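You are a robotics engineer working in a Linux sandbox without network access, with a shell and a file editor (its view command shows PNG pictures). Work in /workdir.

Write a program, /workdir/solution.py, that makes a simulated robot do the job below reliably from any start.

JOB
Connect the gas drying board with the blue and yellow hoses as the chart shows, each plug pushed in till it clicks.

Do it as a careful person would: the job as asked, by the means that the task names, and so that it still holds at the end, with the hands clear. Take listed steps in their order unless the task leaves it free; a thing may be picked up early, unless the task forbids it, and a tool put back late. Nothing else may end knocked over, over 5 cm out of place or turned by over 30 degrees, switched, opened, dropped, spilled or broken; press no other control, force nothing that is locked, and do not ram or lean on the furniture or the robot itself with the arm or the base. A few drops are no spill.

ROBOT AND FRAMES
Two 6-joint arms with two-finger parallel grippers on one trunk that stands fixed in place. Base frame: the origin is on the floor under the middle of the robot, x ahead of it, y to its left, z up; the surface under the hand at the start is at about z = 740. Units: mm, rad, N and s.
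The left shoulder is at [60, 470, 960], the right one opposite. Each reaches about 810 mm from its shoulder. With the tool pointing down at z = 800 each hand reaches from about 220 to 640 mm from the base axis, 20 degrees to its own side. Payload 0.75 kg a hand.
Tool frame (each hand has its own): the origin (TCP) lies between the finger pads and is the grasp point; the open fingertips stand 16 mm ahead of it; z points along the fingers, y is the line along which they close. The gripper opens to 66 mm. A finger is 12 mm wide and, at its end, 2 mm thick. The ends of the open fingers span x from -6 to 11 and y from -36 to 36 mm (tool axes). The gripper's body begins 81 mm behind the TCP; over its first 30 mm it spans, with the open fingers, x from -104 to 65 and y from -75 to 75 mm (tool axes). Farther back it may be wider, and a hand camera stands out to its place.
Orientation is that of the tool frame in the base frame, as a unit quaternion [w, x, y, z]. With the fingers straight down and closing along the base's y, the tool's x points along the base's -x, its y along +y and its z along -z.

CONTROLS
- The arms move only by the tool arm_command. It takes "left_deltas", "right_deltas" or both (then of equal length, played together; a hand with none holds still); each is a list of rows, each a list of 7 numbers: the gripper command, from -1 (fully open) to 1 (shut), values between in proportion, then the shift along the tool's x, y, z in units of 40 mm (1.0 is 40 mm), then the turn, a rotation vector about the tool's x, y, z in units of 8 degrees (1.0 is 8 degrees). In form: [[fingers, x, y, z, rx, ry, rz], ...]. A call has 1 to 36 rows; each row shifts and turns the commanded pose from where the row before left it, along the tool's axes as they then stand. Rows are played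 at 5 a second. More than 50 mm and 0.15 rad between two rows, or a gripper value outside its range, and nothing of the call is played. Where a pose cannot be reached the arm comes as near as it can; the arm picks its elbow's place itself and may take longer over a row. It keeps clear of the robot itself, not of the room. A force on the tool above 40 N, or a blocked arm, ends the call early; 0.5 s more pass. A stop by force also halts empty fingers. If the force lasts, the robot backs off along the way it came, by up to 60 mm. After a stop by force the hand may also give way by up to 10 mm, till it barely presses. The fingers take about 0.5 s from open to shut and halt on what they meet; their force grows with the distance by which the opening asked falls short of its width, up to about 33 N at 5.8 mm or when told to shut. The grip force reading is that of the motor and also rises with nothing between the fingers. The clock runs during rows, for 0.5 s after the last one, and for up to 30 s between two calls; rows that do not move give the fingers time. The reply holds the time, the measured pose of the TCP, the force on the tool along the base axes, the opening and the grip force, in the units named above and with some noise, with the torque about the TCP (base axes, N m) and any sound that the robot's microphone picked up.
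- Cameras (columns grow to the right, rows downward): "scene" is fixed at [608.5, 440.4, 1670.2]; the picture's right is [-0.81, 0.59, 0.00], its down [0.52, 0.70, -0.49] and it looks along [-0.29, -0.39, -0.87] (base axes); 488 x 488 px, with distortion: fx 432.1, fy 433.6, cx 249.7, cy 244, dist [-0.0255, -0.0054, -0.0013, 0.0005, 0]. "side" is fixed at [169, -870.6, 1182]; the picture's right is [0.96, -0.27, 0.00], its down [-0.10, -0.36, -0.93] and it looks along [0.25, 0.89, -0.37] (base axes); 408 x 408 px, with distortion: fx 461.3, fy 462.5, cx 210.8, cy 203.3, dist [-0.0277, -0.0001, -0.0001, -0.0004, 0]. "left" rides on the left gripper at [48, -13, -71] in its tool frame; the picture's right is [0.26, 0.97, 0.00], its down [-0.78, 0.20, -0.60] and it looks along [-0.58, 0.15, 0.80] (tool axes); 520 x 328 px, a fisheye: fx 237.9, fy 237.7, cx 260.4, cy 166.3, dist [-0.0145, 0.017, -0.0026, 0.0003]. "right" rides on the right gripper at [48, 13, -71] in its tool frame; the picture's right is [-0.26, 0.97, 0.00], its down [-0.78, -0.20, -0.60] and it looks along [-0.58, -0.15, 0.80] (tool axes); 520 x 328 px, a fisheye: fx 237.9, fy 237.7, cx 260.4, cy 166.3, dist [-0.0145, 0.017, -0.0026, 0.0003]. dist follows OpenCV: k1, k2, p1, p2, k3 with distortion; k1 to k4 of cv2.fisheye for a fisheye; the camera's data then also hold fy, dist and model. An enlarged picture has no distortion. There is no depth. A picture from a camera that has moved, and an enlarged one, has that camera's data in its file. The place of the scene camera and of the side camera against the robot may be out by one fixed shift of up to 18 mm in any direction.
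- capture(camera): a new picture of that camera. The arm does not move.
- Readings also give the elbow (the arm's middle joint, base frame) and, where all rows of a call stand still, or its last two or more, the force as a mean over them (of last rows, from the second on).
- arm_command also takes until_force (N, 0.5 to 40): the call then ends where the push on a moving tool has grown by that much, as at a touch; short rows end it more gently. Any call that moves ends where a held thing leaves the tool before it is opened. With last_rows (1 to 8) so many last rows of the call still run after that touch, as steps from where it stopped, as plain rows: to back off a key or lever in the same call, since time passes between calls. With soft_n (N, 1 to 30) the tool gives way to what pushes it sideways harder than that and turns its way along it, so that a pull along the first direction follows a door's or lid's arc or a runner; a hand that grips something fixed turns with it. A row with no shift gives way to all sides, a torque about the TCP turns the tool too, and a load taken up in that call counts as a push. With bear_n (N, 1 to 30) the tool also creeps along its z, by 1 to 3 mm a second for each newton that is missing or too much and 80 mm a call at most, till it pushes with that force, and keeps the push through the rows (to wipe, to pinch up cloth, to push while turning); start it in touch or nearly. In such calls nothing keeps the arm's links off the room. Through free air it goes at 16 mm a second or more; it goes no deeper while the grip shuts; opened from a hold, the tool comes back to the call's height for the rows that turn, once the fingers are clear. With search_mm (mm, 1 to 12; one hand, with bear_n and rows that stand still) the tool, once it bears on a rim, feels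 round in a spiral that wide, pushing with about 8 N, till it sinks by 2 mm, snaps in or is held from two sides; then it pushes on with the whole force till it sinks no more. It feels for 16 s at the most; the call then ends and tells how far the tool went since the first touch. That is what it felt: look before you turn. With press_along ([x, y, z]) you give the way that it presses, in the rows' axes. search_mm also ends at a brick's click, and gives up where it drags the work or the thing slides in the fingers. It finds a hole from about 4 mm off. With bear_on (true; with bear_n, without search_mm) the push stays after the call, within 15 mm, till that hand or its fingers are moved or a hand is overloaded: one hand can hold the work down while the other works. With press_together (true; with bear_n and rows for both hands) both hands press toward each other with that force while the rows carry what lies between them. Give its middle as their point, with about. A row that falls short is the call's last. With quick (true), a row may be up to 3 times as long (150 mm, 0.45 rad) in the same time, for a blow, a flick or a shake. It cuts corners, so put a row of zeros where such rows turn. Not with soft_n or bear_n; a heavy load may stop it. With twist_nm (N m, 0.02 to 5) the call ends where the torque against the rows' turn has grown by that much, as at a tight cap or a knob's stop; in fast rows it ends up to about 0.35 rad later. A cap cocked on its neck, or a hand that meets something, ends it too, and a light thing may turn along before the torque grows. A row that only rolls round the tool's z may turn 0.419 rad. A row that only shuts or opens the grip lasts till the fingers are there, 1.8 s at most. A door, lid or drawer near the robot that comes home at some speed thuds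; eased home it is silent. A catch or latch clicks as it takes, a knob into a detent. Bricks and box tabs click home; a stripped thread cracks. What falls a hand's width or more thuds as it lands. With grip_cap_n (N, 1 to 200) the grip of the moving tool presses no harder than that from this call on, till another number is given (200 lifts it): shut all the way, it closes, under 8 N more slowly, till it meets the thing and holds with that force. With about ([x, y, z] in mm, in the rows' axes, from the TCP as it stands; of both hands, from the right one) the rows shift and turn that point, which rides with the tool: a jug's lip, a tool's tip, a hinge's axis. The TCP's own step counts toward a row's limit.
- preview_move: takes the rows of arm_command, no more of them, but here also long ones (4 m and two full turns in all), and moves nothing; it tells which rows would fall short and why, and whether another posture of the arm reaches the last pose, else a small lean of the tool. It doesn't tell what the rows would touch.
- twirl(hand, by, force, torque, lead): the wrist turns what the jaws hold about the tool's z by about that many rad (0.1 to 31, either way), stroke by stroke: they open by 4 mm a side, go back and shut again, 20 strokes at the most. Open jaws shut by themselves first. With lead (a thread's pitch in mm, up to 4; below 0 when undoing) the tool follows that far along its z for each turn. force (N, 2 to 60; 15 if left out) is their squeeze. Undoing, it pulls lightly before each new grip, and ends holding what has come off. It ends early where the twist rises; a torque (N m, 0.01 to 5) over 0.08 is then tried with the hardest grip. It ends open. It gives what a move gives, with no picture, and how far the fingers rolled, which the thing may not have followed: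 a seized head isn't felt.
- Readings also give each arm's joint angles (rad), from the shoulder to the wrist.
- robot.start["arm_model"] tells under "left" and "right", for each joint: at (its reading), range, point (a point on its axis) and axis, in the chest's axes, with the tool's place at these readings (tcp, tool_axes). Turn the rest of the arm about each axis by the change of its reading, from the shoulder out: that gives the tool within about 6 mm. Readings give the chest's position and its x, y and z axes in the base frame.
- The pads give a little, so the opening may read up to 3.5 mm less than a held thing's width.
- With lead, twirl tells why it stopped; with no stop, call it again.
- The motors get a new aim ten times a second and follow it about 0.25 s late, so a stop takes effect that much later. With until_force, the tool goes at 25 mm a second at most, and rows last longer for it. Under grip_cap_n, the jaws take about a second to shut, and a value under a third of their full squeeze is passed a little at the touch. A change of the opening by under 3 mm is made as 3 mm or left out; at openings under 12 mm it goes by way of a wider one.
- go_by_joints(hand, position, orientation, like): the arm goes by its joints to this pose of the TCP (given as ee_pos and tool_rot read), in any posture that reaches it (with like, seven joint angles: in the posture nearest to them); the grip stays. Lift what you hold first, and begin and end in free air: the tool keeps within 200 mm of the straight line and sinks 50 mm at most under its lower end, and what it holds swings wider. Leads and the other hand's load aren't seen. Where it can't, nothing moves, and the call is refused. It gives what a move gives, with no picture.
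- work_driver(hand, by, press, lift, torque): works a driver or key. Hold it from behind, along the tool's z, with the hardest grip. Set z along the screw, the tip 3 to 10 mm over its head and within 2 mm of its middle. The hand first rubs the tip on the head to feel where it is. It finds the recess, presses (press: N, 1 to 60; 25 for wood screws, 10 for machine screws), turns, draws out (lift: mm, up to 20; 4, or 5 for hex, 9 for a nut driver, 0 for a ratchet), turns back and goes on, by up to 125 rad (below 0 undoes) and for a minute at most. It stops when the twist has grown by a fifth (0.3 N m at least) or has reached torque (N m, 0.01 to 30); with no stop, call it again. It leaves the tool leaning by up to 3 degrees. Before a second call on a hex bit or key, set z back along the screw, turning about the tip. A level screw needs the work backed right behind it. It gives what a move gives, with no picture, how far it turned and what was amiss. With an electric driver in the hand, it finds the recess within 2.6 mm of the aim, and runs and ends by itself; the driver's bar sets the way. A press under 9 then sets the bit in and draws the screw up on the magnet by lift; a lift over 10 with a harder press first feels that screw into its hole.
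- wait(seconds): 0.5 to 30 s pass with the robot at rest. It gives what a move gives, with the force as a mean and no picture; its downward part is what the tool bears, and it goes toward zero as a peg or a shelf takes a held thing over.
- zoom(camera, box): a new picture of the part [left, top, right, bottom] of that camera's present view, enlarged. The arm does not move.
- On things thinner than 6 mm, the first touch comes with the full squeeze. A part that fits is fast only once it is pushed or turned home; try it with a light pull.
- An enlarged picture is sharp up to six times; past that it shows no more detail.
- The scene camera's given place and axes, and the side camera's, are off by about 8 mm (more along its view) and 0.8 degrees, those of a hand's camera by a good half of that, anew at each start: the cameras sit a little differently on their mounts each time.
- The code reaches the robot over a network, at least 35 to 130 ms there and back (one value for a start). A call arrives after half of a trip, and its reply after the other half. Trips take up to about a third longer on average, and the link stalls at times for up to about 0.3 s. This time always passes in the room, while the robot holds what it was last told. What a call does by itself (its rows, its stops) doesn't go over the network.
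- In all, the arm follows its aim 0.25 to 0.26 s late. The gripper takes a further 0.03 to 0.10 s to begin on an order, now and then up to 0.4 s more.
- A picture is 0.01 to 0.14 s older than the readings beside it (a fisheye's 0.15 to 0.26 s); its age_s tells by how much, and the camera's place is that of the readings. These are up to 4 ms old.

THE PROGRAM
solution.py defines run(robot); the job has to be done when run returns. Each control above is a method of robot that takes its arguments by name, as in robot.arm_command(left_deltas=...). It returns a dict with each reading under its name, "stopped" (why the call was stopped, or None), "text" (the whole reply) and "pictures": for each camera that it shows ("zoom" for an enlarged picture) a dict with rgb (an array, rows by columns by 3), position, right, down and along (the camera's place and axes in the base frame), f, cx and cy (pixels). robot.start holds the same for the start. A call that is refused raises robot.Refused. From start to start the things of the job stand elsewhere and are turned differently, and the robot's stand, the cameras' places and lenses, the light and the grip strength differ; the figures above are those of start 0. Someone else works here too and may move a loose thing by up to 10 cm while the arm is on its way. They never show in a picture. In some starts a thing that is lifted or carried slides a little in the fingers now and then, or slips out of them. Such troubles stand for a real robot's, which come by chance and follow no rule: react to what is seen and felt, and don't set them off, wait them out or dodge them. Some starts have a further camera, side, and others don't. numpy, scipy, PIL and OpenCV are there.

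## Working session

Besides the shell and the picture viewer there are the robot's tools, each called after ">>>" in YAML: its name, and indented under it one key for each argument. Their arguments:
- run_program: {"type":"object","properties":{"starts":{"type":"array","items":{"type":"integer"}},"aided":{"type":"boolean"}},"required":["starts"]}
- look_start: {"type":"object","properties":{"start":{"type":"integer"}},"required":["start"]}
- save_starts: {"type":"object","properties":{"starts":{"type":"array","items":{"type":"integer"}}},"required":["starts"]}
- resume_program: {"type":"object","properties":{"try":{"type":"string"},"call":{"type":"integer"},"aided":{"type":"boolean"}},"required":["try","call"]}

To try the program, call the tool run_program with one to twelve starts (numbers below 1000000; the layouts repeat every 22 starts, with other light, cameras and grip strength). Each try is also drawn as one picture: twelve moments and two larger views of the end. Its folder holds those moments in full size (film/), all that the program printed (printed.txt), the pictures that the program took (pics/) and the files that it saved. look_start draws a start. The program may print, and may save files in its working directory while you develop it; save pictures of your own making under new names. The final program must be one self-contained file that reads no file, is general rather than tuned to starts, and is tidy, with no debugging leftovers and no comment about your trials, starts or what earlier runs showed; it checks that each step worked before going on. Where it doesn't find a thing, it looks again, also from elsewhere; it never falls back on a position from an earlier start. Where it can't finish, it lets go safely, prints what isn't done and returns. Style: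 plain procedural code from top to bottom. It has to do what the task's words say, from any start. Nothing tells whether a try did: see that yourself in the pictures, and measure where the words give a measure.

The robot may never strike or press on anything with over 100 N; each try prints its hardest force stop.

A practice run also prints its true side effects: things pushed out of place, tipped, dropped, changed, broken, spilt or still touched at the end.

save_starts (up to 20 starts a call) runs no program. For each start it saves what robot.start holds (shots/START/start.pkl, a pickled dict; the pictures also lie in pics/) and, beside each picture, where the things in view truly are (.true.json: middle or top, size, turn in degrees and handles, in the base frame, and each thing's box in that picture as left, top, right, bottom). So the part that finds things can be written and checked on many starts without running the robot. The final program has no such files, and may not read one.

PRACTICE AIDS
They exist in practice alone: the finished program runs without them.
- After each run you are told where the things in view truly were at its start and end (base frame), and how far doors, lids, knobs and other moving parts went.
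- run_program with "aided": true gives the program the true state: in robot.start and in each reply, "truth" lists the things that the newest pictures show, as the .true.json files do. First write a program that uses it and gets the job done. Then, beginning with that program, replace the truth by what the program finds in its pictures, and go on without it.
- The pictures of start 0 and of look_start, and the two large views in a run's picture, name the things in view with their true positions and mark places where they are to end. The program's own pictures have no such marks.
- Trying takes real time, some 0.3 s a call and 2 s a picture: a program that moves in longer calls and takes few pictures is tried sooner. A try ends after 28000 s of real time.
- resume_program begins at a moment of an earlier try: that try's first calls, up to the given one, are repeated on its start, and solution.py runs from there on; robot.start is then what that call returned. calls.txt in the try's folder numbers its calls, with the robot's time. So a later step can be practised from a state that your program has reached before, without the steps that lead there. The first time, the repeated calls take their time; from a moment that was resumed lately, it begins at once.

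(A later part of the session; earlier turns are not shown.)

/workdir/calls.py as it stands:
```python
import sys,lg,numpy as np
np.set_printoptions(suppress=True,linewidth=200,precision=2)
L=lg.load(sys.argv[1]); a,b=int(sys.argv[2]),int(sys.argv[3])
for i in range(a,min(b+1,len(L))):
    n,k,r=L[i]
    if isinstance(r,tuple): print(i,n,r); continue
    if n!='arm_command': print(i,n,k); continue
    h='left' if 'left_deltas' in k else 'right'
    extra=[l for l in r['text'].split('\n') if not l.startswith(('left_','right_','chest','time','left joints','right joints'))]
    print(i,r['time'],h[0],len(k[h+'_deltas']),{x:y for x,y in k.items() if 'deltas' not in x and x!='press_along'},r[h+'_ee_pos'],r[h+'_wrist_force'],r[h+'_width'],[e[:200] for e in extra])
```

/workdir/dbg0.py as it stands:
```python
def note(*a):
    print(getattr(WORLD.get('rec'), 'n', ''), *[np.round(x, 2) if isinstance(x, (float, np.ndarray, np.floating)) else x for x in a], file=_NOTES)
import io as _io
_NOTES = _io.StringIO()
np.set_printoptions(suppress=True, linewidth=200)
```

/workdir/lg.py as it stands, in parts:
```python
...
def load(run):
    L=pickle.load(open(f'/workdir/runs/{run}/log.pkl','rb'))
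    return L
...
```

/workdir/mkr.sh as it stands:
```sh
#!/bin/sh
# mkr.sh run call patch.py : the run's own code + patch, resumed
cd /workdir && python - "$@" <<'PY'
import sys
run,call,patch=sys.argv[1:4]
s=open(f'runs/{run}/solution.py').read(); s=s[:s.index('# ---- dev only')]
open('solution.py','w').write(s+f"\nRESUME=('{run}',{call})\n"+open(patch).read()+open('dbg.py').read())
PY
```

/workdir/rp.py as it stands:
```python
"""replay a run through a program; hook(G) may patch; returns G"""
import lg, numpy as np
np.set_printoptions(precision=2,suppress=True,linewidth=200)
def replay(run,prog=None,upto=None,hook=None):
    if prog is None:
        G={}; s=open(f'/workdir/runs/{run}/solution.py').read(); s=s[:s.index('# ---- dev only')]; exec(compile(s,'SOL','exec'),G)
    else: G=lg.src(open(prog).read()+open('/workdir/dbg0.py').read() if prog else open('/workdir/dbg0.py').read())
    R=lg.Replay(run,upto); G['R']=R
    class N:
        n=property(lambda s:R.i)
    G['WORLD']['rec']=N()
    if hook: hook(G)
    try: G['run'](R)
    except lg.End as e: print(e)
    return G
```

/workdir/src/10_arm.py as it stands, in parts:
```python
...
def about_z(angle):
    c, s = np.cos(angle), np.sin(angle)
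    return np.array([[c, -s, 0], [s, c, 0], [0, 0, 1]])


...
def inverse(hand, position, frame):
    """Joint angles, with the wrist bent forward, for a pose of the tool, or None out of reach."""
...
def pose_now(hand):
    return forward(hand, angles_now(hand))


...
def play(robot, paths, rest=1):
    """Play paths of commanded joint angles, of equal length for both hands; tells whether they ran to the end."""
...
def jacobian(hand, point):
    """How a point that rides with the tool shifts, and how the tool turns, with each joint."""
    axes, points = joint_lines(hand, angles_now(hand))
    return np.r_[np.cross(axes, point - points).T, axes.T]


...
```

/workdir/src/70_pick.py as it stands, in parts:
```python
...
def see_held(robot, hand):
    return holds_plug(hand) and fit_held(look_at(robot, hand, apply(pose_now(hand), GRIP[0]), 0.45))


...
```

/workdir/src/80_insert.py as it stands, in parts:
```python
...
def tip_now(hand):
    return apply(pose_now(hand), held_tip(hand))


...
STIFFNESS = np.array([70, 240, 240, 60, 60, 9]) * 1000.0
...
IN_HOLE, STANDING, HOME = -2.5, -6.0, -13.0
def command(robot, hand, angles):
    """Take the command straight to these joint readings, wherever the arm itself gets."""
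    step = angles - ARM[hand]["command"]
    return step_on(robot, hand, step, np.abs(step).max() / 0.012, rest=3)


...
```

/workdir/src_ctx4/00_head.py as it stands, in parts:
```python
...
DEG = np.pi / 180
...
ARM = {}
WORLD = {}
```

>>> run_program:
  starts: [44,47,52,53,57,59]

```text
start 44: the program ran to its end; ended at 881 s after 478 calls; force stops 0; side effects: none; picture: runs/027_start44/film.png
truly, at the start (base frame, mm): blue gas hose middle [355.0, 364.0, 743.0]; blue hose plug middle [314.0, 275.0, 747.0], turned 163.0 degrees; blue hose plug middle [353.0, 266.0, 747.0], turned -8.0 degrees; blue gas hose middle [346.0, -363.0, 743.0]; blue hose plug middle [312.0, -270.0, 747.0], turned 12.0 degrees; blue hose plug middle [351.0, -264.0, 747.0], turned -175.0 degrees; blue gas hose middle [534.0, 353.0, 743.0]; blue hose plug middle [498.0, 261.0, 747.0], turned 165.0 degrees; blue hose plug middle [538.0, 254.0, 747.0], turned -5.0 degrees; blue gas hose middle [554.0, -400.0, 743.0]; blue hose plug middle [528.0, -305.0, 747.0], turned 6.0 degrees; blue hose plug middle [568.0, -303.0, 747.0], turned -180.0 degrees; blue gas hose middle [631.0, 327.0, 743.0]; blue hose plug middle [600.0, 234.0, 747.0], turned 169.0 degrees; blue hose plug middle [640.0, 229.0, 747.0], turned -2.0 degrees; yellow gas hose middle [455.0, 349.0, 743.0]
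truly, at the end (base frame, mm): blue gas hose middle [494.0, 23.0, 873.0]; blue hose plug middle [409.0, 9.0, 800.0], turned 11.0 degrees; blue hose plug middle [508.0, 87.0, 855.0], turned 173.0 degrees; blue gas hose middle [437.0, -117.0, 873.0]; blue hose plug middle [399.0, -81.0, 800.0], turned 143.0 degrees; blue hose plug middle [393.0, -137.0, 800.0], turned -4.0 degrees; blue gas hose middle [527.0, -22.0, 871.0]; blue hose plug middle [504.0, 53.0, 855.0], turned 167.0 degrees; blue hose plug middle [486.0, -111.0, 855.0], turned -22.0 degrees; blue gas hose middle [466.0, -122.0, 858.0]; blue hose plug middle [482.0, -145.0, 855.0], turned -5.0 degrees; blue hose plug middle [403.0, -47.0, 800.0], turned -156.0 degrees; blue gas hose middle [455.0, 115.0, 837.0]; blue hose plug middle [422.0, 132.0, 800.0], turned -179.0 degrees; blue hose plug middle [412.0, 43.0, 800.0], turned -10.0 degrees; yellow gas hose middle [479.0, 60.0, 890.0]

start 47: the program ran to its end; ended at 951 s after 550 calls; force stops 0; side effects: none; picture: runs/027_start47/film.png
truly, at the start (base frame, mm): blue gas hose middle [406.0, 298.0, 743.0]; blue hose plug middle [377.0, 205.0, 747.0], turned 170.0 degrees; blue hose plug middle [417.0, 201.0, 747.0], turned -1.0 degrees; blue gas hose middle [428.0, -399.0, 743.0]; blue hose plug middle [381.0, -313.0, 747.0], turned 20.0 degrees; blue hose plug middle [419.0, -301.0, 747.0], turned -166.0 degrees; blue gas hose middle [547.0, 370.0, 743.0]; blue hose plug middle [530.0, 273.0, 747.0], turned 177.0 degrees; blue hose plug middle [570.0, 274.0, 747.0], turned 6.0 degrees; blue gas hose middle [586.0, -408.0, 743.0]; blue hose plug middle [554.0, -315.0, 747.0], turned 10.0 degrees; blue hose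 plug middle [594.0, -310.0, 747.0], turned -176.0 degrees; blue gas hose middle [660.0, 347.0, 743.0]; blue hose plug middle [646.0, 250.0, 747.0], turned 179.0 degrees; blue hose plug middle [686.0, 253.0, 747.0], turned 8.0 degrees; yellow gas hose middle [485.0, 355.0, 743.0]
truly, at the end (base frame, mm): blue gas hose middle [600.0, -15.0, 897.0]; blue hose plug middle [557.0, -105.0, 855.0], turned 17.0 degrees; blue hose plug middle [553.0, 60.0, 855.0], turned 178.0 degrees; blue gas hose middle [545.0, -74.0, 885.0]; blue hose plug middle [466.0, -53.0, 800.0], turned 143.0 degrees; blue hose plug middle [558.0, -140.0, 855.0], turned 4.0 degrees; blue gas hose middle [526.0, 76.0, 859.0]; blue hose plug middle [552.0, 94.0, 855.0], turned -179.0 degrees; blue hose plug middle [465.0, 3.0, 800.0], turned -5.0 degrees; blue gas hose middle [508.0, -145.0, 848.0]; blue hose plug middle [467.0, -142.0, 800.0], turned -5.0 degrees; blue hose plug middle [467.0, -87.0, 800.0], turned 175.0 degrees; blue gas hose middle [496.0, 117.0, 841.0]; blue hose plug middle [461.0, 127.0, 800.0], turned -169.0 degrees; blue hose plug middle [464.0, 38.0, 800.0], turned 0.0 degrees; yellow gas hose middle [541.0, 76.0, 868.0]

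start 52: the program ran to its end; ended at 1127 s after 635 calls; force stops 0; side effects: none; picture: runs/027_start52/film.png
truly, at the start (base frame, mm): blue gas hose middle [321.0, 451.0, 743.0]; blue hose plug middle [322.0, 352.0, 747.0], turned -172.0 degrees; blue hose plug middle [361.0, 361.0, 747.0], turned 17.0 degrees; blue gas hose middle [325.0, -253.0, 743.0]; blue hose plug middle [311.0, -156.0, 747.0], turned 0.0 degrees; blue hose plug middle [351.0, -158.0, 747.0], turned 174.0 degrees; blue gas hose middle [505.0, 430.0, 743.0]; blue hose plug middle [489.0, 333.0, 747.0], turned 178.0 degrees; blue hose plug middle [529.0, 335.0, 747.0], turned 7.0 degrees; blue gas hose middle [487.0, -283.0, 745.0]; blue hose plug middle [493.0, -184.0, 747.0], turned 168.0 degrees; blue hose plug middle [532.0, -196.0, 747.0], turned 165.0 degrees; blue gas hose middle [673.0, 418.0, 743.0]; blue hose plug middle [656.0, 321.0, 747.0], turned 177.0 degrees; blue hose plug middle [696.0, 323.0, 747.0], turned 6.0 degrees; yellow gas hose middle [423.0, 418.0, 743.0]
truly, at the end (base frame, mm): blue gas hose middle [505.0, 144.0, 856.0]; blue hose plug middle [415.0, 121.0, 800.0], turned 45.0 degrees; blue hose plug middle [515.0, 198.0, 855.0], turned 180.0 degrees; blue gas hose middle [442.0, 4.0, 873.0]; blue hose plug middle [403.0, 31.0, 800.0], turned 159.0 degrees; blue hose plug middle [396.0, -24.0, 800.0], turned 9.0 degrees; blue gas hose middle [526.0, 89.0, 866.0]; blue hose plug middle [511.0, 164.0, 855.0], turned 157.0 degrees; blue hose plug middle [490.0, -1.0, 855.0], turned -12.0 degrees; blue gas hose middle [467.0, -11.0, 858.0]; blue hose plug middle [485.0, -35.0, 855.0], turned -7.0 degrees; blue hose plug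 middle [407.0, 65.0, 800.0], turned -171.0 degrees; blue gas hose middle [456.0, 215.0, 840.0]; blue hose plug middle [418.0, 154.0, 800.0], turned -177.0 degrees; blue hose plug middle [430.0, 244.0, 801.0], turned 51.0 degrees; yellow gas hose middle [466.0, 120.0, 850.0]

start 53: the program ran to its end; ended at 953 s after 509 calls; force stops 0; side effects: none; picture: runs/027_start53/film.png
truly, at the start (base frame, mm): blue gas hose middle [308.0, 336.0, 743.0]; blue hose plug middle [261.0, 249.0, 747.0], turned 159.0 degrees; blue hose plug middle [299.0, 238.0, 747.0], turned -8.0 degrees; blue gas hose middle [316.0, -364.0, 743.0]; blue hose plug middle [260.0, -284.0, 747.0], turned 26.0 degrees; blue hose plug middle [297.0, -268.0, 747.0], turned -160.0 degrees; blue gas hose middle [445.0, 356.0, 743.0]; blue hose plug middle [450.0, 258.0, 747.0], turned -170.0 degrees; blue hose plug middle [489.0, 268.0, 747.0], turned 19.0 degrees; blue gas hose middle [477.0, -383.0, 743.0]; blue hose plug middle [463.0, -286.0, 747.0], turned -1.0 degrees; blue hose plug middle [503.0, -289.0, 747.0], turned 173.0 degrees; blue gas hose middle [542.0, 329.0, 743.0]; blue hose plug middle [562.0, 233.0, 747.0], turned -161.0 degrees; blue hose plug middle [599.0, 249.0, 747.0], turned 28.0 degrees; yellow gas hose middle [371.0, 359.0, 755.0]
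truly, at the end (base frame, mm): blue gas hose middle [394.0, 91.0, 867.0]; blue hose plug middle [352.0, 46.0, 800.0], turned -8.0 degrees; blue hose plug middle [348.0, 136.0, 800.0], turned 179.0 degrees; blue gas hose middle [404.0, -113.0, 867.0]; blue hose plug middle [357.0, -78.0, 800.0], turned 153.0 degrees; blue hose plug middle [358.0, -133.0, 800.0], turned -9.0 degrees; blue gas hose middle [478.0, -1.0, 876.0]; blue hose plug middle [441.0, 70.0, 855.0], turned 176.0 degrees; blue hose plug middle [447.0, -95.0, 855.0], turned -15.0 degrees; blue gas hose middle [428.0, -110.0, 858.0]; blue hose plug middle [448.0, -129.0, 855.0], turned -8.0 degrees; blue hose plug middle [355.0, -44.0, 800.0], turned -157.0 degrees; blue gas hose middle [426.0, 72.0, 866.0]; blue hose plug middle [440.0, 104.0, 855.0], turned 163.0 degrees; blue hose plug middle [353.0, 12.0, 800.0], turned -19.0 degrees; yellow gas hose middle [414.0, 78.0, 857.0]

start 57: the program ran to its end; ended at 1223 s after 730 calls; force stops 0; side effects: none; picture: runs/027_start57/film.png
truly, at the start (base frame, mm): blue gas hose middle [337.0, 502.0, 743.0]; blue hose plug middle [304.0, 409.0, 747.0], turned 168.0 degrees; blue hose plug middle [344.0, 404.0, 747.0], turned -3.0 degrees; blue gas hose middle [325.0, -237.0, 743.0]; blue hose plug middle [309.0, -140.0, 747.0], turned 1.0 degrees; blue hose plug middle [349.0, -142.0, 747.0], turned 175.0 degrees; blue gas hose middle [529.0, 477.0, 743.0]; blue hose plug middle [491.0, 386.0, 747.0], turned 165.0 degrees; blue hose plug middle [531.0, 379.0, 747.0], turned -6.0 degrees; blue gas hose middle [563.0, -249.0, 743.0]; blue hose plug middle [536.0, -154.0, 747.0], turned 7.0 degrees; blue hose plug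 middle [576.0, -151.0, 747.0], turned -179.0 degrees; blue gas hose middle [627.0, 456.0, 743.0]; blue hose plug middle [574.0, 373.0, 747.0], turned 155.0 degrees; blue hose plug middle [612.0, 359.0, 747.0], turned -16.0 degrees; yellow gas hose middle [455.0, 465.0, 743.0]
truly, at the end (base frame, mm): blue gas hose middle [494.0, 199.0, 859.0]; blue hose plug middle [499.0, 254.0, 855.0], turned 28.0 degrees; blue hose plug middle [419.0, 156.0, 800.0], turned -174.0 degrees; blue gas hose middle [473.0, 43.0, 874.0]; blue hose plug middle [429.0, 66.0, 800.0], turned 163.0 degrees; blue hose plug middle [434.0, 11.0, 800.0], turned 7.0 degrees; blue gas hose middle [535.0, 151.0, 866.0]; blue hose plug middle [503.0, 220.0, 855.0], turned 177.0 degrees; blue hose plug middle [520.0, 55.0, 855.0], turned 4.0 degrees; blue gas hose middle [499.0, 41.0, 858.0]; blue hose plug middle [524.0, 21.0, 855.0], turned 19.0 degrees; blue hose plug middle [425.0, 100.0, 800.0], turned -177.0 degrees; blue gas hose middle [450.0, 244.0, 848.0]; blue hose plug middle [415.0, 190.0, 800.0], turned -172.0 degrees; blue hose plug middle [406.0, 279.0, 800.0], turned -5.0 degrees; yellow gas hose middle [471.0, 169.0, 851.0]

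start 59: the program ran to its end; ended at 1146 s after 640 calls; force stops 3, the hardest at 40 N; side effects: none; picture: runs/027_start59/film.png
truly, at the start (base frame, mm): blue gas hose middle [385.0, 312.0, 743.0]; blue hose plug middle [375.0, 214.0, 747.0], turned -179.0 degrees; blue hose plug middle [415.0, 218.0, 747.0], turned 11.0 degrees; blue gas hose middle [425.0, -395.0, 743.0]; blue hose plug middle [382.0, -307.0, 747.0], turned 17.0 degrees; blue hose plug middle [420.0, -297.0, 747.0], turned -169.0 degrees; blue gas hose middle [539.0, 353.0, 743.0]; blue hose plug middle [547.0, 255.0, 747.0], turned -168.0 degrees; blue hose plug middle [586.0, 266.0, 747.0], turned 21.0 degrees; blue gas hose middle [595.0, -402.0, 743.0]; blue hose plug middle [554.0, -313.0, 747.0], turned 16.0 degrees; blue hose plug middle [593.0, -304.0, 747.0], turned -170.0 degrees; blue gas hose middle [679.0, 340.0, 743.0]; blue hose plug middle [642.0, 249.0, 747.0], turned 165.0 degrees; blue hose plug middle [681.0, 242.0, 747.0], turned -6.0 degrees; yellow gas hose middle [475.0, 314.0, 743.0]
truly, at the end (base frame, mm): blue gas hose middle [596.0, 7.0, 899.0]; blue hose plug middle [565.0, -87.0, 855.0], turned 22.0 degrees; blue hose plug middle [542.0, 77.0, 855.0], turned -179.0 degrees; blue gas hose middle [548.0, -60.0, 886.0]; blue hose plug middle [469.0, -45.0, 800.0], turned 153.0 degrees; blue hose plug middle [570.0, -121.0, 855.0], turned -9.0 degrees; blue gas hose middle [502.0, 92.0, 858.0]; blue hose plug middle [538.0, 111.0, 855.0], turned 169.0 degrees; blue hose plug middle [461.0, 10.0, 800.0], turned -7.0 degrees; blue gas hose middle [522.0, -132.0, 849.0]; blue hose plug middle [480.0, -135.0, 800.0], turned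 -3.0 degrees; blue hose plug middle [473.0, -79.0, 800.0], turned -155.0 degrees; blue gas hose middle [488.0, 118.0, 851.0]; blue hose plug middle [443.0, 133.0, 800.0], turned -163.0 degrees; blue hose plug middle [456.0, 44.0, 800.0], turned -8.0 degrees; yellow gas hose middle [530.0, 91.0, 868.0]
```

```bash
cd /workdir && python sm.py 027_start44 027_start47 027_start52 027_start53 027_start57 027_start59 | cut -c1-520
```

```text
## 027_start44 

30 SILICA OUT SIEVE IN:  |30 |44l |57lr click25 |74l click28 |92
93 CARBON OUT OUTLET CELL:  |93 f |107r |120lr click34 |142r click25 |159
160 AIR B CARBON IN:  |160 |173l |186lr click31 |205l f click22 |222
223 METER OUT SILICA IN:  |223 |235l |248lr click28 |266l click28 |283
284 AIR A METER IN:  |284 f |297l |311lr click18 |327l click31 |348
349 SIEVE OUT FILTER IN:  |349 |361r |374lr click18 |389r click22 |406
407 FILTER OUT OUTLET OVEN:  |407 |419r |431lr click22 |449r click28 |467
## 027_start47 

30 SILICA OUT SIEVE IN:  |30 |43l |55lr click25 |73l click22 |88
89 CARBON OUT OUTLET CELL:  |89 |102r |114lr click31 |135r click22 |153
154 AIR B CARBON IN:  |154 |168l |181lr click28 |203l f click28 |222
223 METER OUT SILICA IN:  |223 |235l |249lr click18 |266l click28 |289
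290 AIR A METER IN:  |290 f f |308l |321lr f f click18 |343l click34 |366
367 SIEVE OUT FILTER IN:  |367 |380r |393lr NOCLICK click18 |427r |433r click22 |452
453 FILTER OUT OUTLET OVEN:  |453 f |466r |478lr NOCLICK click25 |513r click25 |539
## 027_start52 

30 SILICA OUT SIEVE IN:  |30 |45l |58lr click28 |77l f |86l f f click22 |108
109 CARBON OUT OUTLET CELL:  |109 |120r |132lr click25 |150r click22 |167
168 AIR B CARBON IN:  |168 |181l |194lr NOCLICK click28 |235r spare |249 |261l click34 |286
287 METER OUT SILICA IN:  |287 |299l |312lr NOCLICK click28 |350l |363l |372l f click31 |398
399 AIR A METER IN:  |399 |411l |424lr click31 |446r spare |462 |475l slid@478(5.35,-6.13,0.24) slid@480(5.74,-6.07,0.24) |484l slid@487(6.08,-5.79,0.24) slid@490(6.06,-5.91,0.25) click25 |502
503 SIEVE OUT FILTER IN:  |503 |515r |528lr click25 |545r click22 |563
564 FILTER OUT OUTLET OVEN:  |564 |576r |588lr click22 |604r click31 |624
## 027_start53 

30 SILICA OUT SIEVE IN:  |30 |43l |56lr click31 |76l click31 |95
96 CARBON OUT OUTLET CELL:  |96 |110r |122lr click31 |143r f click28 |168
169 AIR B CARBON IN:  |169 |180l |195lr click22 |215l f click18 |233
234 METER OUT SILICA IN:  |234 |246l |260lr click22 |276l click22 |295
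296 AIR A METER IN:  |296 |308l |320lr click22 |335l click25 |357
358 SIEVE OUT FILTER IN:  |358 |370r |383lr f f click28 |409r f click22 |428
429 FILTER OUT OUTLET OVEN:  |429 |440r |453lr f f f click25 |477r click22 |498
## 027_start57 

30 SILICA OUT SIEVE IN:  |30 |43l |56lr NOCLICK click22 |92l f f |105l click28 |127
128 CARBON OUT OUTLET CELL:  |128 |142r |154lr click22 |171r click28 |190
191 AIR B CARBON IN:  |191 |203l |216lr click25 |235r spare |243r spare f |258 |270l click36 |294
295 METER OUT SILICA IN:  |295 |308l |321lr f f |335lr click31 |355r spare |365r spare f f f |383r spare f f |402 |415l f f |429l f click36 |453
454 AIR A METER IN:  |454 |467l |480lr f f |500lr f f click25 |525r spare |538 |550l click25 |573
574 SIEVE OUT FILTER IN:  |574 |586r |599lr click25 |616r click36 |637
638 FILTER OUT OUTLET OVEN:  |638 |650r |662lr |669lr click22 |688r f f |701r click28 |719
## 027_start59 

30 SILICA OUT SIEVE IN:  |30 |45l |58lr click31 |79l slid@82(-1.84,-2.77,-0.02) slid@85(-1.88,-2.86,-0.02) click28 |99
100 CARBON OUT OUTLET CELL:  |100 |111r |123lr click31 |143r click22 |161
162 AIR B CARBON IN:  |162 |174l |187lr click34 |207l click31 |229
230 METER OUT SILICA IN:  |230 |242l |255lr f click25 |275l NOCLICK NOCLICK |310l slid@313(-0.32,1.76,0.23) slid@316(0.04,1.79,0.23) NOCLICK slid@331(-2.43,1.69,0.15) NOCLICK |349l <<350 STOPPED stopped in row 4 (left hand): the force on the tool passed its limit at 40 N (the readings are from after the stop); the commanded pose is now the measured one>> |350l <<352 STOPPED stopped in row 4 (left hand): the force on the tool passed its limit at 40 N (the readings are from after the stop); the commanded pose is now 
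390 AIR A METER IN:  |390 f |403l |415lr click31 |434l click22 |452
453 SIEVE OUT FILTER IN:  |453 |464r |477lr f f f click22 |503r click25 |521
522 FILTER OUT OUTLET OVEN:  |522 f |537r |550lr f f |566lr |576lr f click36 <<600 STOPPED stopped in row 2 (left hand): the force on the tool passed its limit at 40 N (the readings are from after the stop); the commanded pose is now the measured one>> |603r click36 |629
```

```bash
cd /workdir && awk '$1>=275 && $1<=390' runs/027_start59/notes.txt | grep -v "socket" | cut -c1-130;  awk '$1>=576 && $1<=604' runs/027_start59/notes.txt | grep -v "socket" | cut -c1-130; python calls.py 027_start59 598 603 | cut -c1-330
```

```text
275 ----- ['SILICA IN'] ['left']
278 held left 0.8 0.58 [-1.42 -1.17 -1.77] [ 0. -0.  0.]
278 tip [ 0.76  0.95 14.  ]
279 steer 0.83 [-0.49  0.67  6.64]
280 held left 0.72 0.59 [-1.56 -1.19 -1.77] [ 0.   -0.01  0.  ]
280 tip [-0.22  0.5   8.31]
281 steer 0.46 [-0.02  0.46  3.9 ]
282 sunk [ 0.76 -0.49 -2.04] [-5.2   3.87  7.67]
283 bear 8 [-0.93  0.    8.37] [ 0.78 -0.57 -2.37] 0
284 bear 13 [ 1.32 -0.77 10.11] [ 0.62 -0.5  -5.28] 0
285 bear 18 [-2.87  3.87 19.  ] [ 0.86 -0.27 -6.94] 0
286 bear 22 [ 1.08 -1.51 23.65] [ 1.17 -0.14 -7.34] 0
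287 bear 25 [ 2.26 -3.93 25.45] [ 1.08 -0.37 -7.46] 0
288 bear 28 [-1.53  1.65 28.57] [ 0.99 -0.2  -8.15] 0
289 bear 31 [-7.2  11.26 32.51] [ 1.06 -0.22 -8.26] 0
290 bear 34 [-0.89  2.39 33.17] [ 0.84  0.11 -8.36] 0
291 bear 36 [-3.28  4.55 36.24] [ 0.93  0.22 -8.45] 0
293 held left 0.59 0.48 [-2.12 -1.29 -1.77] [ 0.   -0.02  0.  ]
293 tip [ 0.01  0.19 -9.64]
299 closed left 12.5
300 held left 0.66 0.38 [ 0.63 -1.19  2.02] [ 0.01  0.01 -0.  ]
301 bear 8 [-3.29  2.51  8.24] [-0.22 -0.06 -8.13] 0
302 bear 13 [-2.01  1.19 13.54] [-0.18 -0.27 -8.  ] 0
303 bear 18 [ 2.77 -5.41 17.35] [-0.12 -0.01 -8.29] 0
304 bear 22 [ 1.69 -1.92 22.4 ] [-0.07 -0.35 -9.  ] 0
305 bear 25 [ 1.94 -2.42 25.79] [ 0.01 -0.33 -9.39] 0
306 bear 28 [-3.44  5.39 28.2 ] [-0.   -0.37 -9.5 ] 0
307 bear 31 [ 1.52 -0.89 30.92] [-0.02 -0.1  -9.6 ] 0
308 bear 34 [-0.51  0.24 35.15] [ 0.08 -0.12 -9.8 ] 0
309 bear 36 [ 2.09 -3.53 36.58] [ -0.02  -0.16 -10.09] 0
310 ----- ['SILICA IN'] ['left']
313 held left 0.55 0.46 [-0.32 -1.57  1.76] [ 0.02  0.23 -0.  ]
313 tip [ 8.6   0.32 17.39]
315 steer 0.54 [-0.53 -0.11  5.34]
316 held left 0.63 0.53 [ 0.04 -1.31  1.79] [ 0.03  0.23 -0.  ]
316 tip [-0.88 -0.87  5.55]
319 steer 0.27 [-0.02 -0.27  1.53]
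320 sunk [ 0.57 -0.55 -2.51] [-2.59  3.5   6.75]
321 bear 8 [-2.45  0.96  7.96] [ 0.71 -0.58 -2.72] 0
322 bear 13 [-0.12 -0.66 13.76] [ 0.87 -0.17 -3.84] 0
323 bear 18 [-1.05  1.41 18.36] [ 1.2  -0.39 -4.59] 0
324 bear 22 [-4.35  7.49 21.57] [ 1.26 -0.52 -4.84] 0
325 bear 25 [ 0.7  -1.57 26.29] [ 1.3  -0.28 -5.09] 0
326 bear 28 [ 4.17 -7.12 27.71] [ 1.05 -0.34 -5.19] 0
327 bear 31 [ 0.56  0.5  31.22] [ 1.49 -0.38 -6.07] 0
328 bear 34 [ 0.23 -0.59 35.84] [ 1.49 -0.5  -6.47] 0
329 bear 36 [ 1.43 -2.69 35.95] [ 1.62 -0.6  -6.4 ] 0
331 held left 0.56 0.46 [-2.43 -1.67  1.69] [ 0.03  0.15 -0.  ]
331 tip [ 1.82  0.19 -6.64]
338 closed left 12.5
339 held left 0.41 0.35 [ 2.01 -0.23  1.57] [-0.01 -0.01 -0.  ]
340 bear 8 [-0.11 -1.2   8.32] [-1.91 -0.04 -5.67] 0
341 bear 13 [ 1.11 -1.22 11.3 ] [-1.85 -0.31 -6.94] 0
342 bear 18 [ 0.44 -2.15 21.16] [-1.47 -0.38 -8.2 ] 0
343 bear 22 [-2.72  3.7  23.48] [-1.45 -0.4  -8.4 ] 0
344 bear 25 [-1.21  2.83 23.59] [-1.3  -0.45 -8.59] 0
345 bear 28 [-0.96  0.91 27.73] [-1.33 -0.28 -8.91] 0
346 bear 31 [ 0.11 -0.16 31.02] [-1.22 -0.45 -9.38] 0
347 bear 34 [-0.23 -0.33 34.88] [-1.14 -0.47 -9.89] 0
348 bear 36 [ 0.68 -0.22 35.98] [ -1.1   -0.34 -10.38] 0
349 ----- ['SILICA IN'] ['left']
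350 STOPPED stopped in row 4 (left hand): the force on the tool passed its limit at 40 N (the readings are from after the stop); t
350 ----- ['SILICA IN'] ['left']
352 STOPPED stopped in row 4 (left hand): the force on the tool passed its limit at 40 N (the readings are from after the stop); t
352 ----- ['SILICA IN'] ['left']
355 held left 0.7 0.53 [ 2.14 -1.04  2.37] [ 0.    0.02 -0.  ]
355 tip [ 7.84 -2.47 18.98]
357 steer 0.99 [-0.   -0.99  7.63]
358 held left 0.77 0.62 [ 1.98 -1.03  2.42] [ 0.    0.03 -0.  ]
358 tip [ 0.37 -0.85  7.29]
360 steer 0.49 [-0.02  0.49  2.02]
361 sunk [-0.3  -0.12 -3.69] [-5.19  4.67  8.31]
362 bear 8 [-2.87  1.48  8.54] [-0.2  -0.15 -3.87] 0
363 bear 13 [-1.67  4.5   9.62] [-0.45  0.15 -7.06] 0
364 bear 18 [ 2.59 -5.04 18.44] [-0.16 -0.09 -8.5 ] 0
365 bear 22 [ 1.6  -1.41 22.86] [-0.05 -0.23 -8.85] 0
366 bear 25 [-1.25  2.31 25.  ] [-0.11  0.07 -9.19] 0
367 bear 28 [ 1.04 -1.55 28.61] [-0.11  0.03 -9.49] 0
368 bear 31 [-1.03  1.27 32.15] [-0.11 -0.09 -9.69] 0
369 bear 34 [-3.36  4.6  34.33] [ 0.31 -0.08 -9.84] 0
370 bear 36 [-1.43  1.73 35.42] [  0.18   0.08 -10.38] 0
372 held left 0.56 0.47 [ 1.63 -1.18  3.23] [-0.    0.02 -0.  ]
372 tip [-5.22  2.33 -8.06]
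378 closed left 12.5
379 held left 0.44 0.35 [ 3.54 -0.62  1.58] [ 0.    0.06 -0.  ]
380 bear 8 [-4.95  5.68  9.83] [-2.53 -0.54 -6.47] 0
381 bear 13 [-1.64  0.93 13.73] [-2.37 -0.29 -6.75] 0
382 bear 18 [ 2.12 -6.88 17.45] [-2.18 -0.43 -7.33] 0
383 bear 22 [ 0.33 -0.53 22.57] [-2.19 -0.6  -8.33] 0
384 bear 25 [-1.5   2.44 25.11] [-2.15 -0.68 -8.73] 0
385 bear 28 [ 3.17 -2.69 26.24] [ -2.34  -0.78 -13.21] 1
389 ----- [] []
390 ===== blue ['AIR A', 'METER IN']
390 ----- ['AIR A', 'METER IN'] []
576 steer 1.7 [-0.63  1.58 -0.12]
576 ----- ['FILTER OUT', 'OUTLET OVEN'] ['left', 'right']
579 held left 0.66 0.52 [-0.52 -1.45 -1.21] [ 0.   -0.03 -0.  ]
579 tip [ 2.98 -3.09 22.07]
581 fresh start [-1.92  2.03  0.38] 2.13
584 steer 0.6 [ 0.31 -0.51  7.62]
585 held left 0.7 0.52 [-0.76 -1.48 -1.25] [ 0.   -0.03 -0.  ]
585 tip [ 0.62 -0.77  7.84]
589 steer 0.73 [ 0.07 -0.73  1.66]
590 sunk [ 1.18 -0.04 -4.13] [-8.4  17.49  8.47]
591 bear 8 [-2.4   3.47  7.23] [ 1.04  0.43 -4.19] 0
592 bear 13 [ 2.43 -4.35  9.36] [ 0.72  0.48 -6.43] 0
593 bear 18 [-3.02  6.94 20.22] [ 0.92  0.62 -8.62] 0
594 bear 22 [-2.56  2.94 23.77] [ 0.98  0.7  -8.97] 0
595 bear 25 [-2.77  3.52 25.76] [ 1.12  0.6  -8.98] 0
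596 bear 28 [-0.49 -0.78 27.68] [ 0.95  0.61 -9.6 ] 0
597 bear 31 [  5.46 -15.08  27.26] [ 0.81  0.58 -9.97] 0
598 bear 34 [ 2.29 -3.12 34.83] [  0.98   0.45 -12.55] 0
599 bear 36 [-0.69  4.6  38.57] [  1.06   0.5  -14.03] 1
600 STOPPED stopped in row 2 (left hand): the force on the tool passed its limit at 40 N (the readings are from after the stop); t
603 ----- ['OUTLET OVEN'] ['right']
598 1068.1 l 6 {} [455.1, -87.9, 811.3] [2.0, -1.9, 35.9] 12.5 ['stops so far: 2, the hardest at 40 N']
599 1069.6 l 4 {} [455.2, -87.8, 809.8] [-1.7, 6.7, 39.1] 12.5 ['heard: snap', 'stops so far: 2, the hardest at 40 N']
600 1070.5 l 12 {} [454.7, -88.2, 810.1] [-2.4, 3.0, 1.6] 12.5 ['stops so far: 3, the hardest at 40 N', 'stopped in row 2 (left hand): the force on the tool passed its limit at 40 N (the readings are from after the stop); the commanded pose is now the measured one']
601 1072.0 l 4 {} [454.3, -88.4, 810.2] [-2.6, 5.8, 1.4] 27.3 ['stops so far: 3, the hardest at 40 N']
602 1074.0 l 7 {} [391.4, -67.6, 844.5] [6.6, -17.1, -6.1] 27.3 ['stops so far: 3, the hardest at 40 N']
603 1079.3 l 23 {} [350.5, 381.5, 1044.7] [8.7, -3.2, 2.6] 27.3 ['stops so far: 3, the hardest at 40 N']
```

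```bash
cd /workdir && cat > t31.py <<'E'
import rp,sys,numpy as np,pickle
for run in sys.argv[1:]:
    out=[]
    def hook(G):
        bear=G['bear']; cmd=G['command']; cur=[None]; A=G['ARM']
        def snapshot(hand,place):
            R=G['R']; r=R.L[R.i][2]; plug=G['compose'](G['pose_now'](hand),A[hand]['held'])
            return dict(i=R.i,f=A[hand]['force'].copy(),t=np.array(r.get(hand+'_ft_torque',[0,0,0])),tip=G['tip_now'](hand)-place,axis=plug[1][:,2],x=plug[1][:,0],q=A[hand]['read'].copy(),c=A[hand]['command'].copy(),click='snap' in str(r.get('heard')))
        def b(robot,hand,place,d,forces,lowest=-np.inf):
            sock=min(G['SOCKETS'],key=lambda s:np.linalg.norm(G['socket_place'](s)-place))
            cur[0]=dict(hand=hand,place=place,d=d,forces=forces,sock=sock,steps=[snapshot(hand,place)],J=G['jacobian'](hand,G['tip_now'](hand)),way=A[hand]['way'].copy(),sag=A[hand]['sag'].copy()); r=bear(robot,hand,place,d,forces,lowest); out.append(cur[0]); cur[0]=None; return r
        def c(robot,hand,a):
            r=cmd(robot,hand,a); cur[0]['steps'].append(snapshot(hand,cur[0]['place'])); return r
        G['bear']=b; G['command']=c
    G=rp.replay(run,hook=hook); pickle.dump(out,open(f'v/bear_{run}.pkl','wb'))
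E
(python t31.py 027_start59 027_start47 027_start44 026_start1 026_start17 > o1.txt 2>&1 &) ; timeout 570 python t31.py 027_start57 027_start52 027_start53 026_start2 026_start20; cat o1.txt; ls v/bear*
```

```text
v/bear_026_start1.pkl
v/bear_026_start17.pkl
v/bear_026_start2.pkl
v/bear_026_start20.pkl
v/bear_027_start44.pkl
v/bear_027_start47.pkl
v/bear_027_start52.pkl
v/bear_027_start53.pkl
v/bear_027_start57.pkl
v/bear_027_start59.pkl
```

```bash
cd /workdir && cat > t32.py <<'E'
import pickle,glob,numpy as np
np.set_printoptions(suppress=True,precision=2,linewidth=200)
rows=[]
for f in sorted(glob.glob('v/bear_*.pkl')):
    B=pickle.load(open(f,'rb')); line=[]
    for b in B:
        if b['d'][2]>0 or len(b['forces'])<6: continue
        S=b['steps'][:-1]; ck=S[-1]['click']
        s=S[-2] if ck else S[-1]
        if s['tip'][2]>-3: continue
        F=max(x['f'][2] for x in S[:-1]) if ck else max(x['f'][2] for x in S)
        ax=s['axis']; x=s['x']; y=np.cross(ax,x)
        tx,ty=-x[2]*57.3,-y[2]*57.3
        rows.append((f[7:-4],b['hand'][0],b['sock'],F,ck,tx,ty,s['tip'][2],np.linalg.norm(s['f'][:2]),np.linalg.norm(s['t'][:2]),np.linalg.norm(s['tip'][:2]),b['steps'][0]['tip'][2]<-5,s['i']))
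        line.append('%d%s(%.0f,%.0f)'%(F,'' if ck else '!',tx,ty))
    print(f[7:-4],*line)
import collections
F=np.array([r[3]+(0 if r[4] else 4) for r in rows]); run=np.array([r[0] for r in rows]); Fr=F-np.array([np.median(F[run==r]) for r in run])
for name,v in dict(tx=[r[5] for r in rows],ty=[r[6] for r in rows],atx=[abs(r[5]) for r in rows],aty=[abs(r[6]) for r in rows],tilt=[np.hypot(r[5],r[6]) for r in rows],lat=[r[8] for r in rows],tq=[r[9] for r in rows],off=[r[10] for r in rows],regrip=[r[11]*1. for r in rows]).items(): print(name,np.corrcoef(v,Fr)[0,1].round(2),np.percentile(v,[10,50,90]))
d=collections.defaultdict(list)
for r,x in zip(rows,Fr): d[r[1]+' '+r[2]].append(int(x))
for k in sorted(d): print(k,d[k])
E
python t32.py
```

```text
026_start1 27(3,-1) 21(-0,0) 30(0,1) 10(1,-0) 35!(0,1) 18(2,-0) 21(0,-0) 30(-3,-1) 11(-0,0) 36!(-0,-1) 29(2,0) 19(-0,1) 22(0,0) 17(1,0) 26(0,1) 20(-0,-1)
026_start17 27(1,-1) 23(1,0) 25(-0,0) 28(0,-1) 25(0,0) 22(1,-0) 36!(1,-0) 28(0,0) 20(1,-0) 26(0,-0) 35!(0,-0) 19(-0,-1) 21(0,1) 24(1,0) 20(1,1) 20(0,-1)
026_start2 36!(1,0) 18(-1,-0) 23(0,0) 27(1,1) 25(0,-0) 26(1,-1) 20(0,-0) 19(0,-1) 26(1,0) 19(0,-1) 23(1,1) 20(-0,1) 25(0,-0) 20(1,-0) 17(0,-0)
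026_start20 20(0,0) 23(0,1) 19(1,0) 23(0,0) 36!(2,-0) 18(-1,-1) 25(0,1) 31(0,-1) 20(-0,0) 30(0,-1) 19(0,-0) 10(1,-0) 24(-0,0) 25(1,1) 27(1,-1)
027_start44 23(1,-0) 26(1,-0) 31(1,0) 23(-0,-0) 27(1,-0) 16(0,0) 24(0,-1) 25(-0,0) 11(1,0) 27(1,1) 14(0,1) 18(1,-0) 19(1,-0) 26(-0,0)
027_start47 23(2,-0) 19(0,1) 25(1,0) 20(1,-1) 24(1,-1) 25(0,1) 11(0,-1) 24(2,-0) 12(-0,-0) 29(1,0) 36!(1,-0) 12(2,-1) 19(1,-0) 37!(0,0) 19(1,1) 24(1,-1)
027_start52 24(1,-0) 19(-1,-0) 23(2,1) 18(1,0) 37!(2,-0) 26(1,1) 31(1,-1) 35!(-0,0) 24(0,-0) 26(-0,0) 29(1,0) 23(2,0) 22(0,-1) 19(1,-0) 20(0,-0) 27(0,-1)
027_start53 26(0,-0) 27(0,0) 25(0,0) 26(0,-1) 19(1,-0) 10(-0,0) 21(-0,-1) 20(-0,-0) 17(0,-1) 24(0,-1) 24(1,1) 20(-0,-0) 21(0,1) 17(-0,-1)
027_start57 37!(1,-1) 19(1,-1) 23(1,1) 20(1,-0) 24(-0,-1) 22(2,-0) 32(1,-1) 28(0,-1) 35(-1,-0) 24(-1,0) 22(0,-1) 23(1,-0) 34(1,-0) 20(2,-0) 25(0,-1)
027_start59 27(1,-0) 24(0,-0) 28(0,-0) 15(0,-0) 28(1,-0) 27(-0,-1) 23(0,-1) 36!(0,0) 36!(1,-1) 35!(12,-1) 35!(-1,0) 35!(2,-0) 25(3,-0) 27(0,-1) 19(-1,-1) 20(0,1) 23(-0,0) 34(-0,0) 31(2,1)
tx 0.16 [-0.19  0.43  1.51]
ty 0.02 [-0.85 -0.1   0.62]
atx 0.19 [0.12 0.49 1.55]
aty -0.09 [0.06 0.4  0.92]
tilt 0.17 [0.33 0.83 1.64]
lat 0.1 [0.92 2.98 6.49]
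tq -0.04 [0.1  0.28 0.46]
off 0.18 [0.32 0.74 1.39]
regrip -0.07 [0. 0. 1.]
l AIR A [-2, 15, -5, 0, -4, 3, 5, 0, 2, -1, -8]
l AIR B [0, -2, -2, 1, -7, 1, 7, -11, 8, 0]
l CARBON IN [0, 17, 1, -1]
l CARBON OUT [8, 0, 3, -4, 7, 2, 0, 4, -3, 0]
l FILTER IN [0, -3, -2, -13, -9, 16, -11, -1, 3, 0, -7]
l FILTER OUT [5, -3, -2, 1, -4, 17, -4, -3, 0, -4, 6]
l METER IN [2, 5, 0]
l METER OUT [3]
l SILICA IN [-10, -4, 2, -3, 1, 0, 2, 0, 10, 12, 12, 12, 12, 11, -2]
l SILICA OUT [0, -1, 0, 0, 2, -4, -4, 5, 0, -3]
r CARBON IN [18, -3, 3, 16, -5, 3, 0, -2, 0]
r METER IN [18, 7, -3, 6, -12, -11, -4, 0]
r METER OUT [8, 16, 3, -4, 7, 0, -11, 15, 0, 0, -4]
r OUTLET CELL [-10, 4, 1, 0, 0, -2, -5, 5, 0, -12]
r OUTLET OVEN [-1, -4, -6, 4, 2, 0, 3, -3, 1, 3]
r SIEVE IN [5, 2, 17, -5, -2, 0, 0, 0, 5, 16, -5, 0]
r SIEVE OUT [-3, 0, 1, 0, -5, -4, -4, -1, 10, -4]
```

```bash
cd /workdir && cat > p2.py <<'E'
class Done(Exception): pass
def wiggle(robot, hand, place, angle):
    arm = ARM[hand]
    position, frame = pose_now(hand)
    pivot = tip_now(hand)
    here = inverse(hand, position, frame)
    path = [arm["command"] + inverse(hand, pivot + about_z(a) @ (position - pivot), about_z(a) @ frame) - here
            for a in angle * np.sin(np.linspace(0, 2 * np.pi, 13)[1:])]
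    return play(robot, {hand: path}, rest=2)
def bear(robot, hand, place, direction, forces, lowest=-np.inf):
    arm, first, clicks = ARM[hand], tip_now(hand), WORLD["clicks"]
    start, slopes, push = arm["command"], jacobian(hand, first), np.zeros(3)
    follow = np.linalg.solve(slopes, np.r_[direction, 0, 0, 0])
    for force in forces:
        felt = arm["force"]
        push += np.clip(force + felt @ direction, 0, 7) * direction + 0.5 * (felt - np.clip(felt, -2, 2)) * [1, 1, 0]
        gone = (tip_now(hand) - first) @ direction
        played = command(robot, hand, start + gone * follow + slopes[:3].T @ push / STIFFNESS)
        note("bear", force, arm["force"], tip_now(hand) - place, WORLD["clicks"] - clicks)
        if WORLD['rec'].n >= RESUME[1] and played and WORLD["clicks"] == clicks and force >= 22:
            played = wiggle(robot, hand, place, 4 * DEG)
            note("wiggle", force, arm["force"], tip_now(hand) - place, WORLD["clicks"] - clicks)
        height = (tip_now(hand) - place)[2]
        if not played or WORLD["clicks"] > clicks or height < lowest or (force > 12 and height > IN_HOLE):
            break
    command(robot, hand, arm["read"] + arm["sag"])
    if WORLD['rec'].n >= RESUME[1]:
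        see_held(robot, hand)
        raise Done
_r0 = run
def run(robot):
    try: _r0(robot)
    except Done: pass
E
./mkr.sh 027_start59 286 p2.py
```

```text
(no output)
```

>>> resume_program:
  try: "027_start59"
  call: 286

```text
start 59: the program ran to its end; ended at 562 s after 3 calls; force stops 0; side effects: gb blue2 hose a is still touched; picture: runs/028_start59/film.png
truly, at the start (base frame, mm): blue gas hose middle [385.0, 312.0, 743.0]; blue hose plug middle [375.0, 214.0, 747.0], turned -179.0 degrees; blue hose plug middle [415.0, 218.0, 747.0], turned 11.0 degrees; blue gas hose middle [425.0, -395.0, 743.0]; blue hose plug middle [382.0, -307.0, 747.0], turned 17.0 degrees; blue hose plug middle [420.0, -297.0, 747.0], turned -169.0 degrees; blue gas hose middle [539.0, 353.0, 743.0]; blue hose plug middle [547.0, 255.0, 747.0], turned -168.0 degrees; blue hose plug middle [586.0, 266.0, 747.0], turned 21.0 degrees; blue gas hose middle [595.0, -402.0, 743.0]; blue hose plug middle [554.0, -313.0, 747.0], turned 16.0 degrees; blue hose plug middle [593.0, -304.0, 747.0], turned -170.0 degrees; blue gas hose middle [679.0, 340.0, 743.0]; blue hose plug middle [642.0, 249.0, 747.0], turned 165.0 degrees; blue hose plug middle [681.0, 242.0, 747.0], turned -6.0 degrees; yellow gas hose middle [475.0, 314.0, 743.0]
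truly, at the end (base frame, mm): blue gas hose middle [595.0, 1.0, 912.0]; blue hose plug middle [567.0, -90.0, 855.0], turned 21.0 degrees; blue hose plug middle [548.0, 74.0, 855.0], turned -176.0 degrees; blue gas hose middle [415.0, -398.0, 743.0]; blue hose plug middle [382.0, -307.0, 747.0], turned 9.0 degrees; blue hose plug middle [421.0, -298.0, 747.0], turned 8.0 degrees; blue gas hose middle [523.0, 84.0, 860.0]; blue hose plug middle [544.0, 108.0, 855.0], turned -175.0 degrees; blue hose plug middle [465.0, 9.0, 800.0], turned -10.0 degrees; blue gas hose middle [606.0, -399.0, 743.0]; blue hose plug middle [554.0, -313.0, 747.0], turned -160.0 degrees; blue hose plug middle [593.0, -303.0, 747.0], turned -160.0 degrees; blue gas hose middle [679.0, 340.0, 743.0]; blue hose plug middle [642.0, 249.0, 747.0], turned 165.0 degrees; blue hose plug middle [681.0, 242.0, 747.0], turned -6.0 degrees; yellow gas hose middle [537.0, 87.0, 868.0]
```

```bash
cd /workdir && tail -8 runs/028_start59/notes.txt; python calls.py 028_start59 284 290 | cut -c1-200
```

```text
281 steer 0.46 [-0.02  0.46  3.9 ]
282 sunk [ 0.76 -0.49 -2.04] [-5.2   3.87  7.67]
283 bear 8 [-0.93  0.    8.37] [ 0.78 -0.57 -2.37] 0
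284 bear 13 [ 1.32 -0.77 10.11] [ 0.62 -0.5  -5.28] 0
285 bear 18 [-2.87  3.87 19.  ] [ 0.86 -0.27 -6.94] 0
286 bear 22 [ 1.08 -1.51 23.65] [ 1.17 -0.14 -7.34] 0
287 wiggle 22 [-0.82  5.96 19.29] [  0.57  -0.21 -12.09] 1
289 held left 0.68 0.49 [-3.9  -1.41 -1.22] [0.   0.04 0.  ]
284 534.6 l 4 {} [529.2, 93.9, 874.5] [1.2, 0.4, 9.7] 12.5 []
285 536.2 l 5 {} [529.4, 94.1, 872.8] [-3.5, 4.4, 19.6] 12.5 []
286 537.7 l 4 {} [529.7, 94.4, 872.4] [0.4, -0.8, 24.3] 12.5 []
287 559.8 l 14 {} [529.2, 94.3, 867.6] [-1.1, 5.6, 18.8] 12.5 ['heard: snap']
288 562.2 l 8 {} [529.1, 94.1, 868.0] [-1.8, 1.9, 0.1] 12.5 []
289 zoom {'camera': 'left', 'box': [151, 41, 365, 255]}
```

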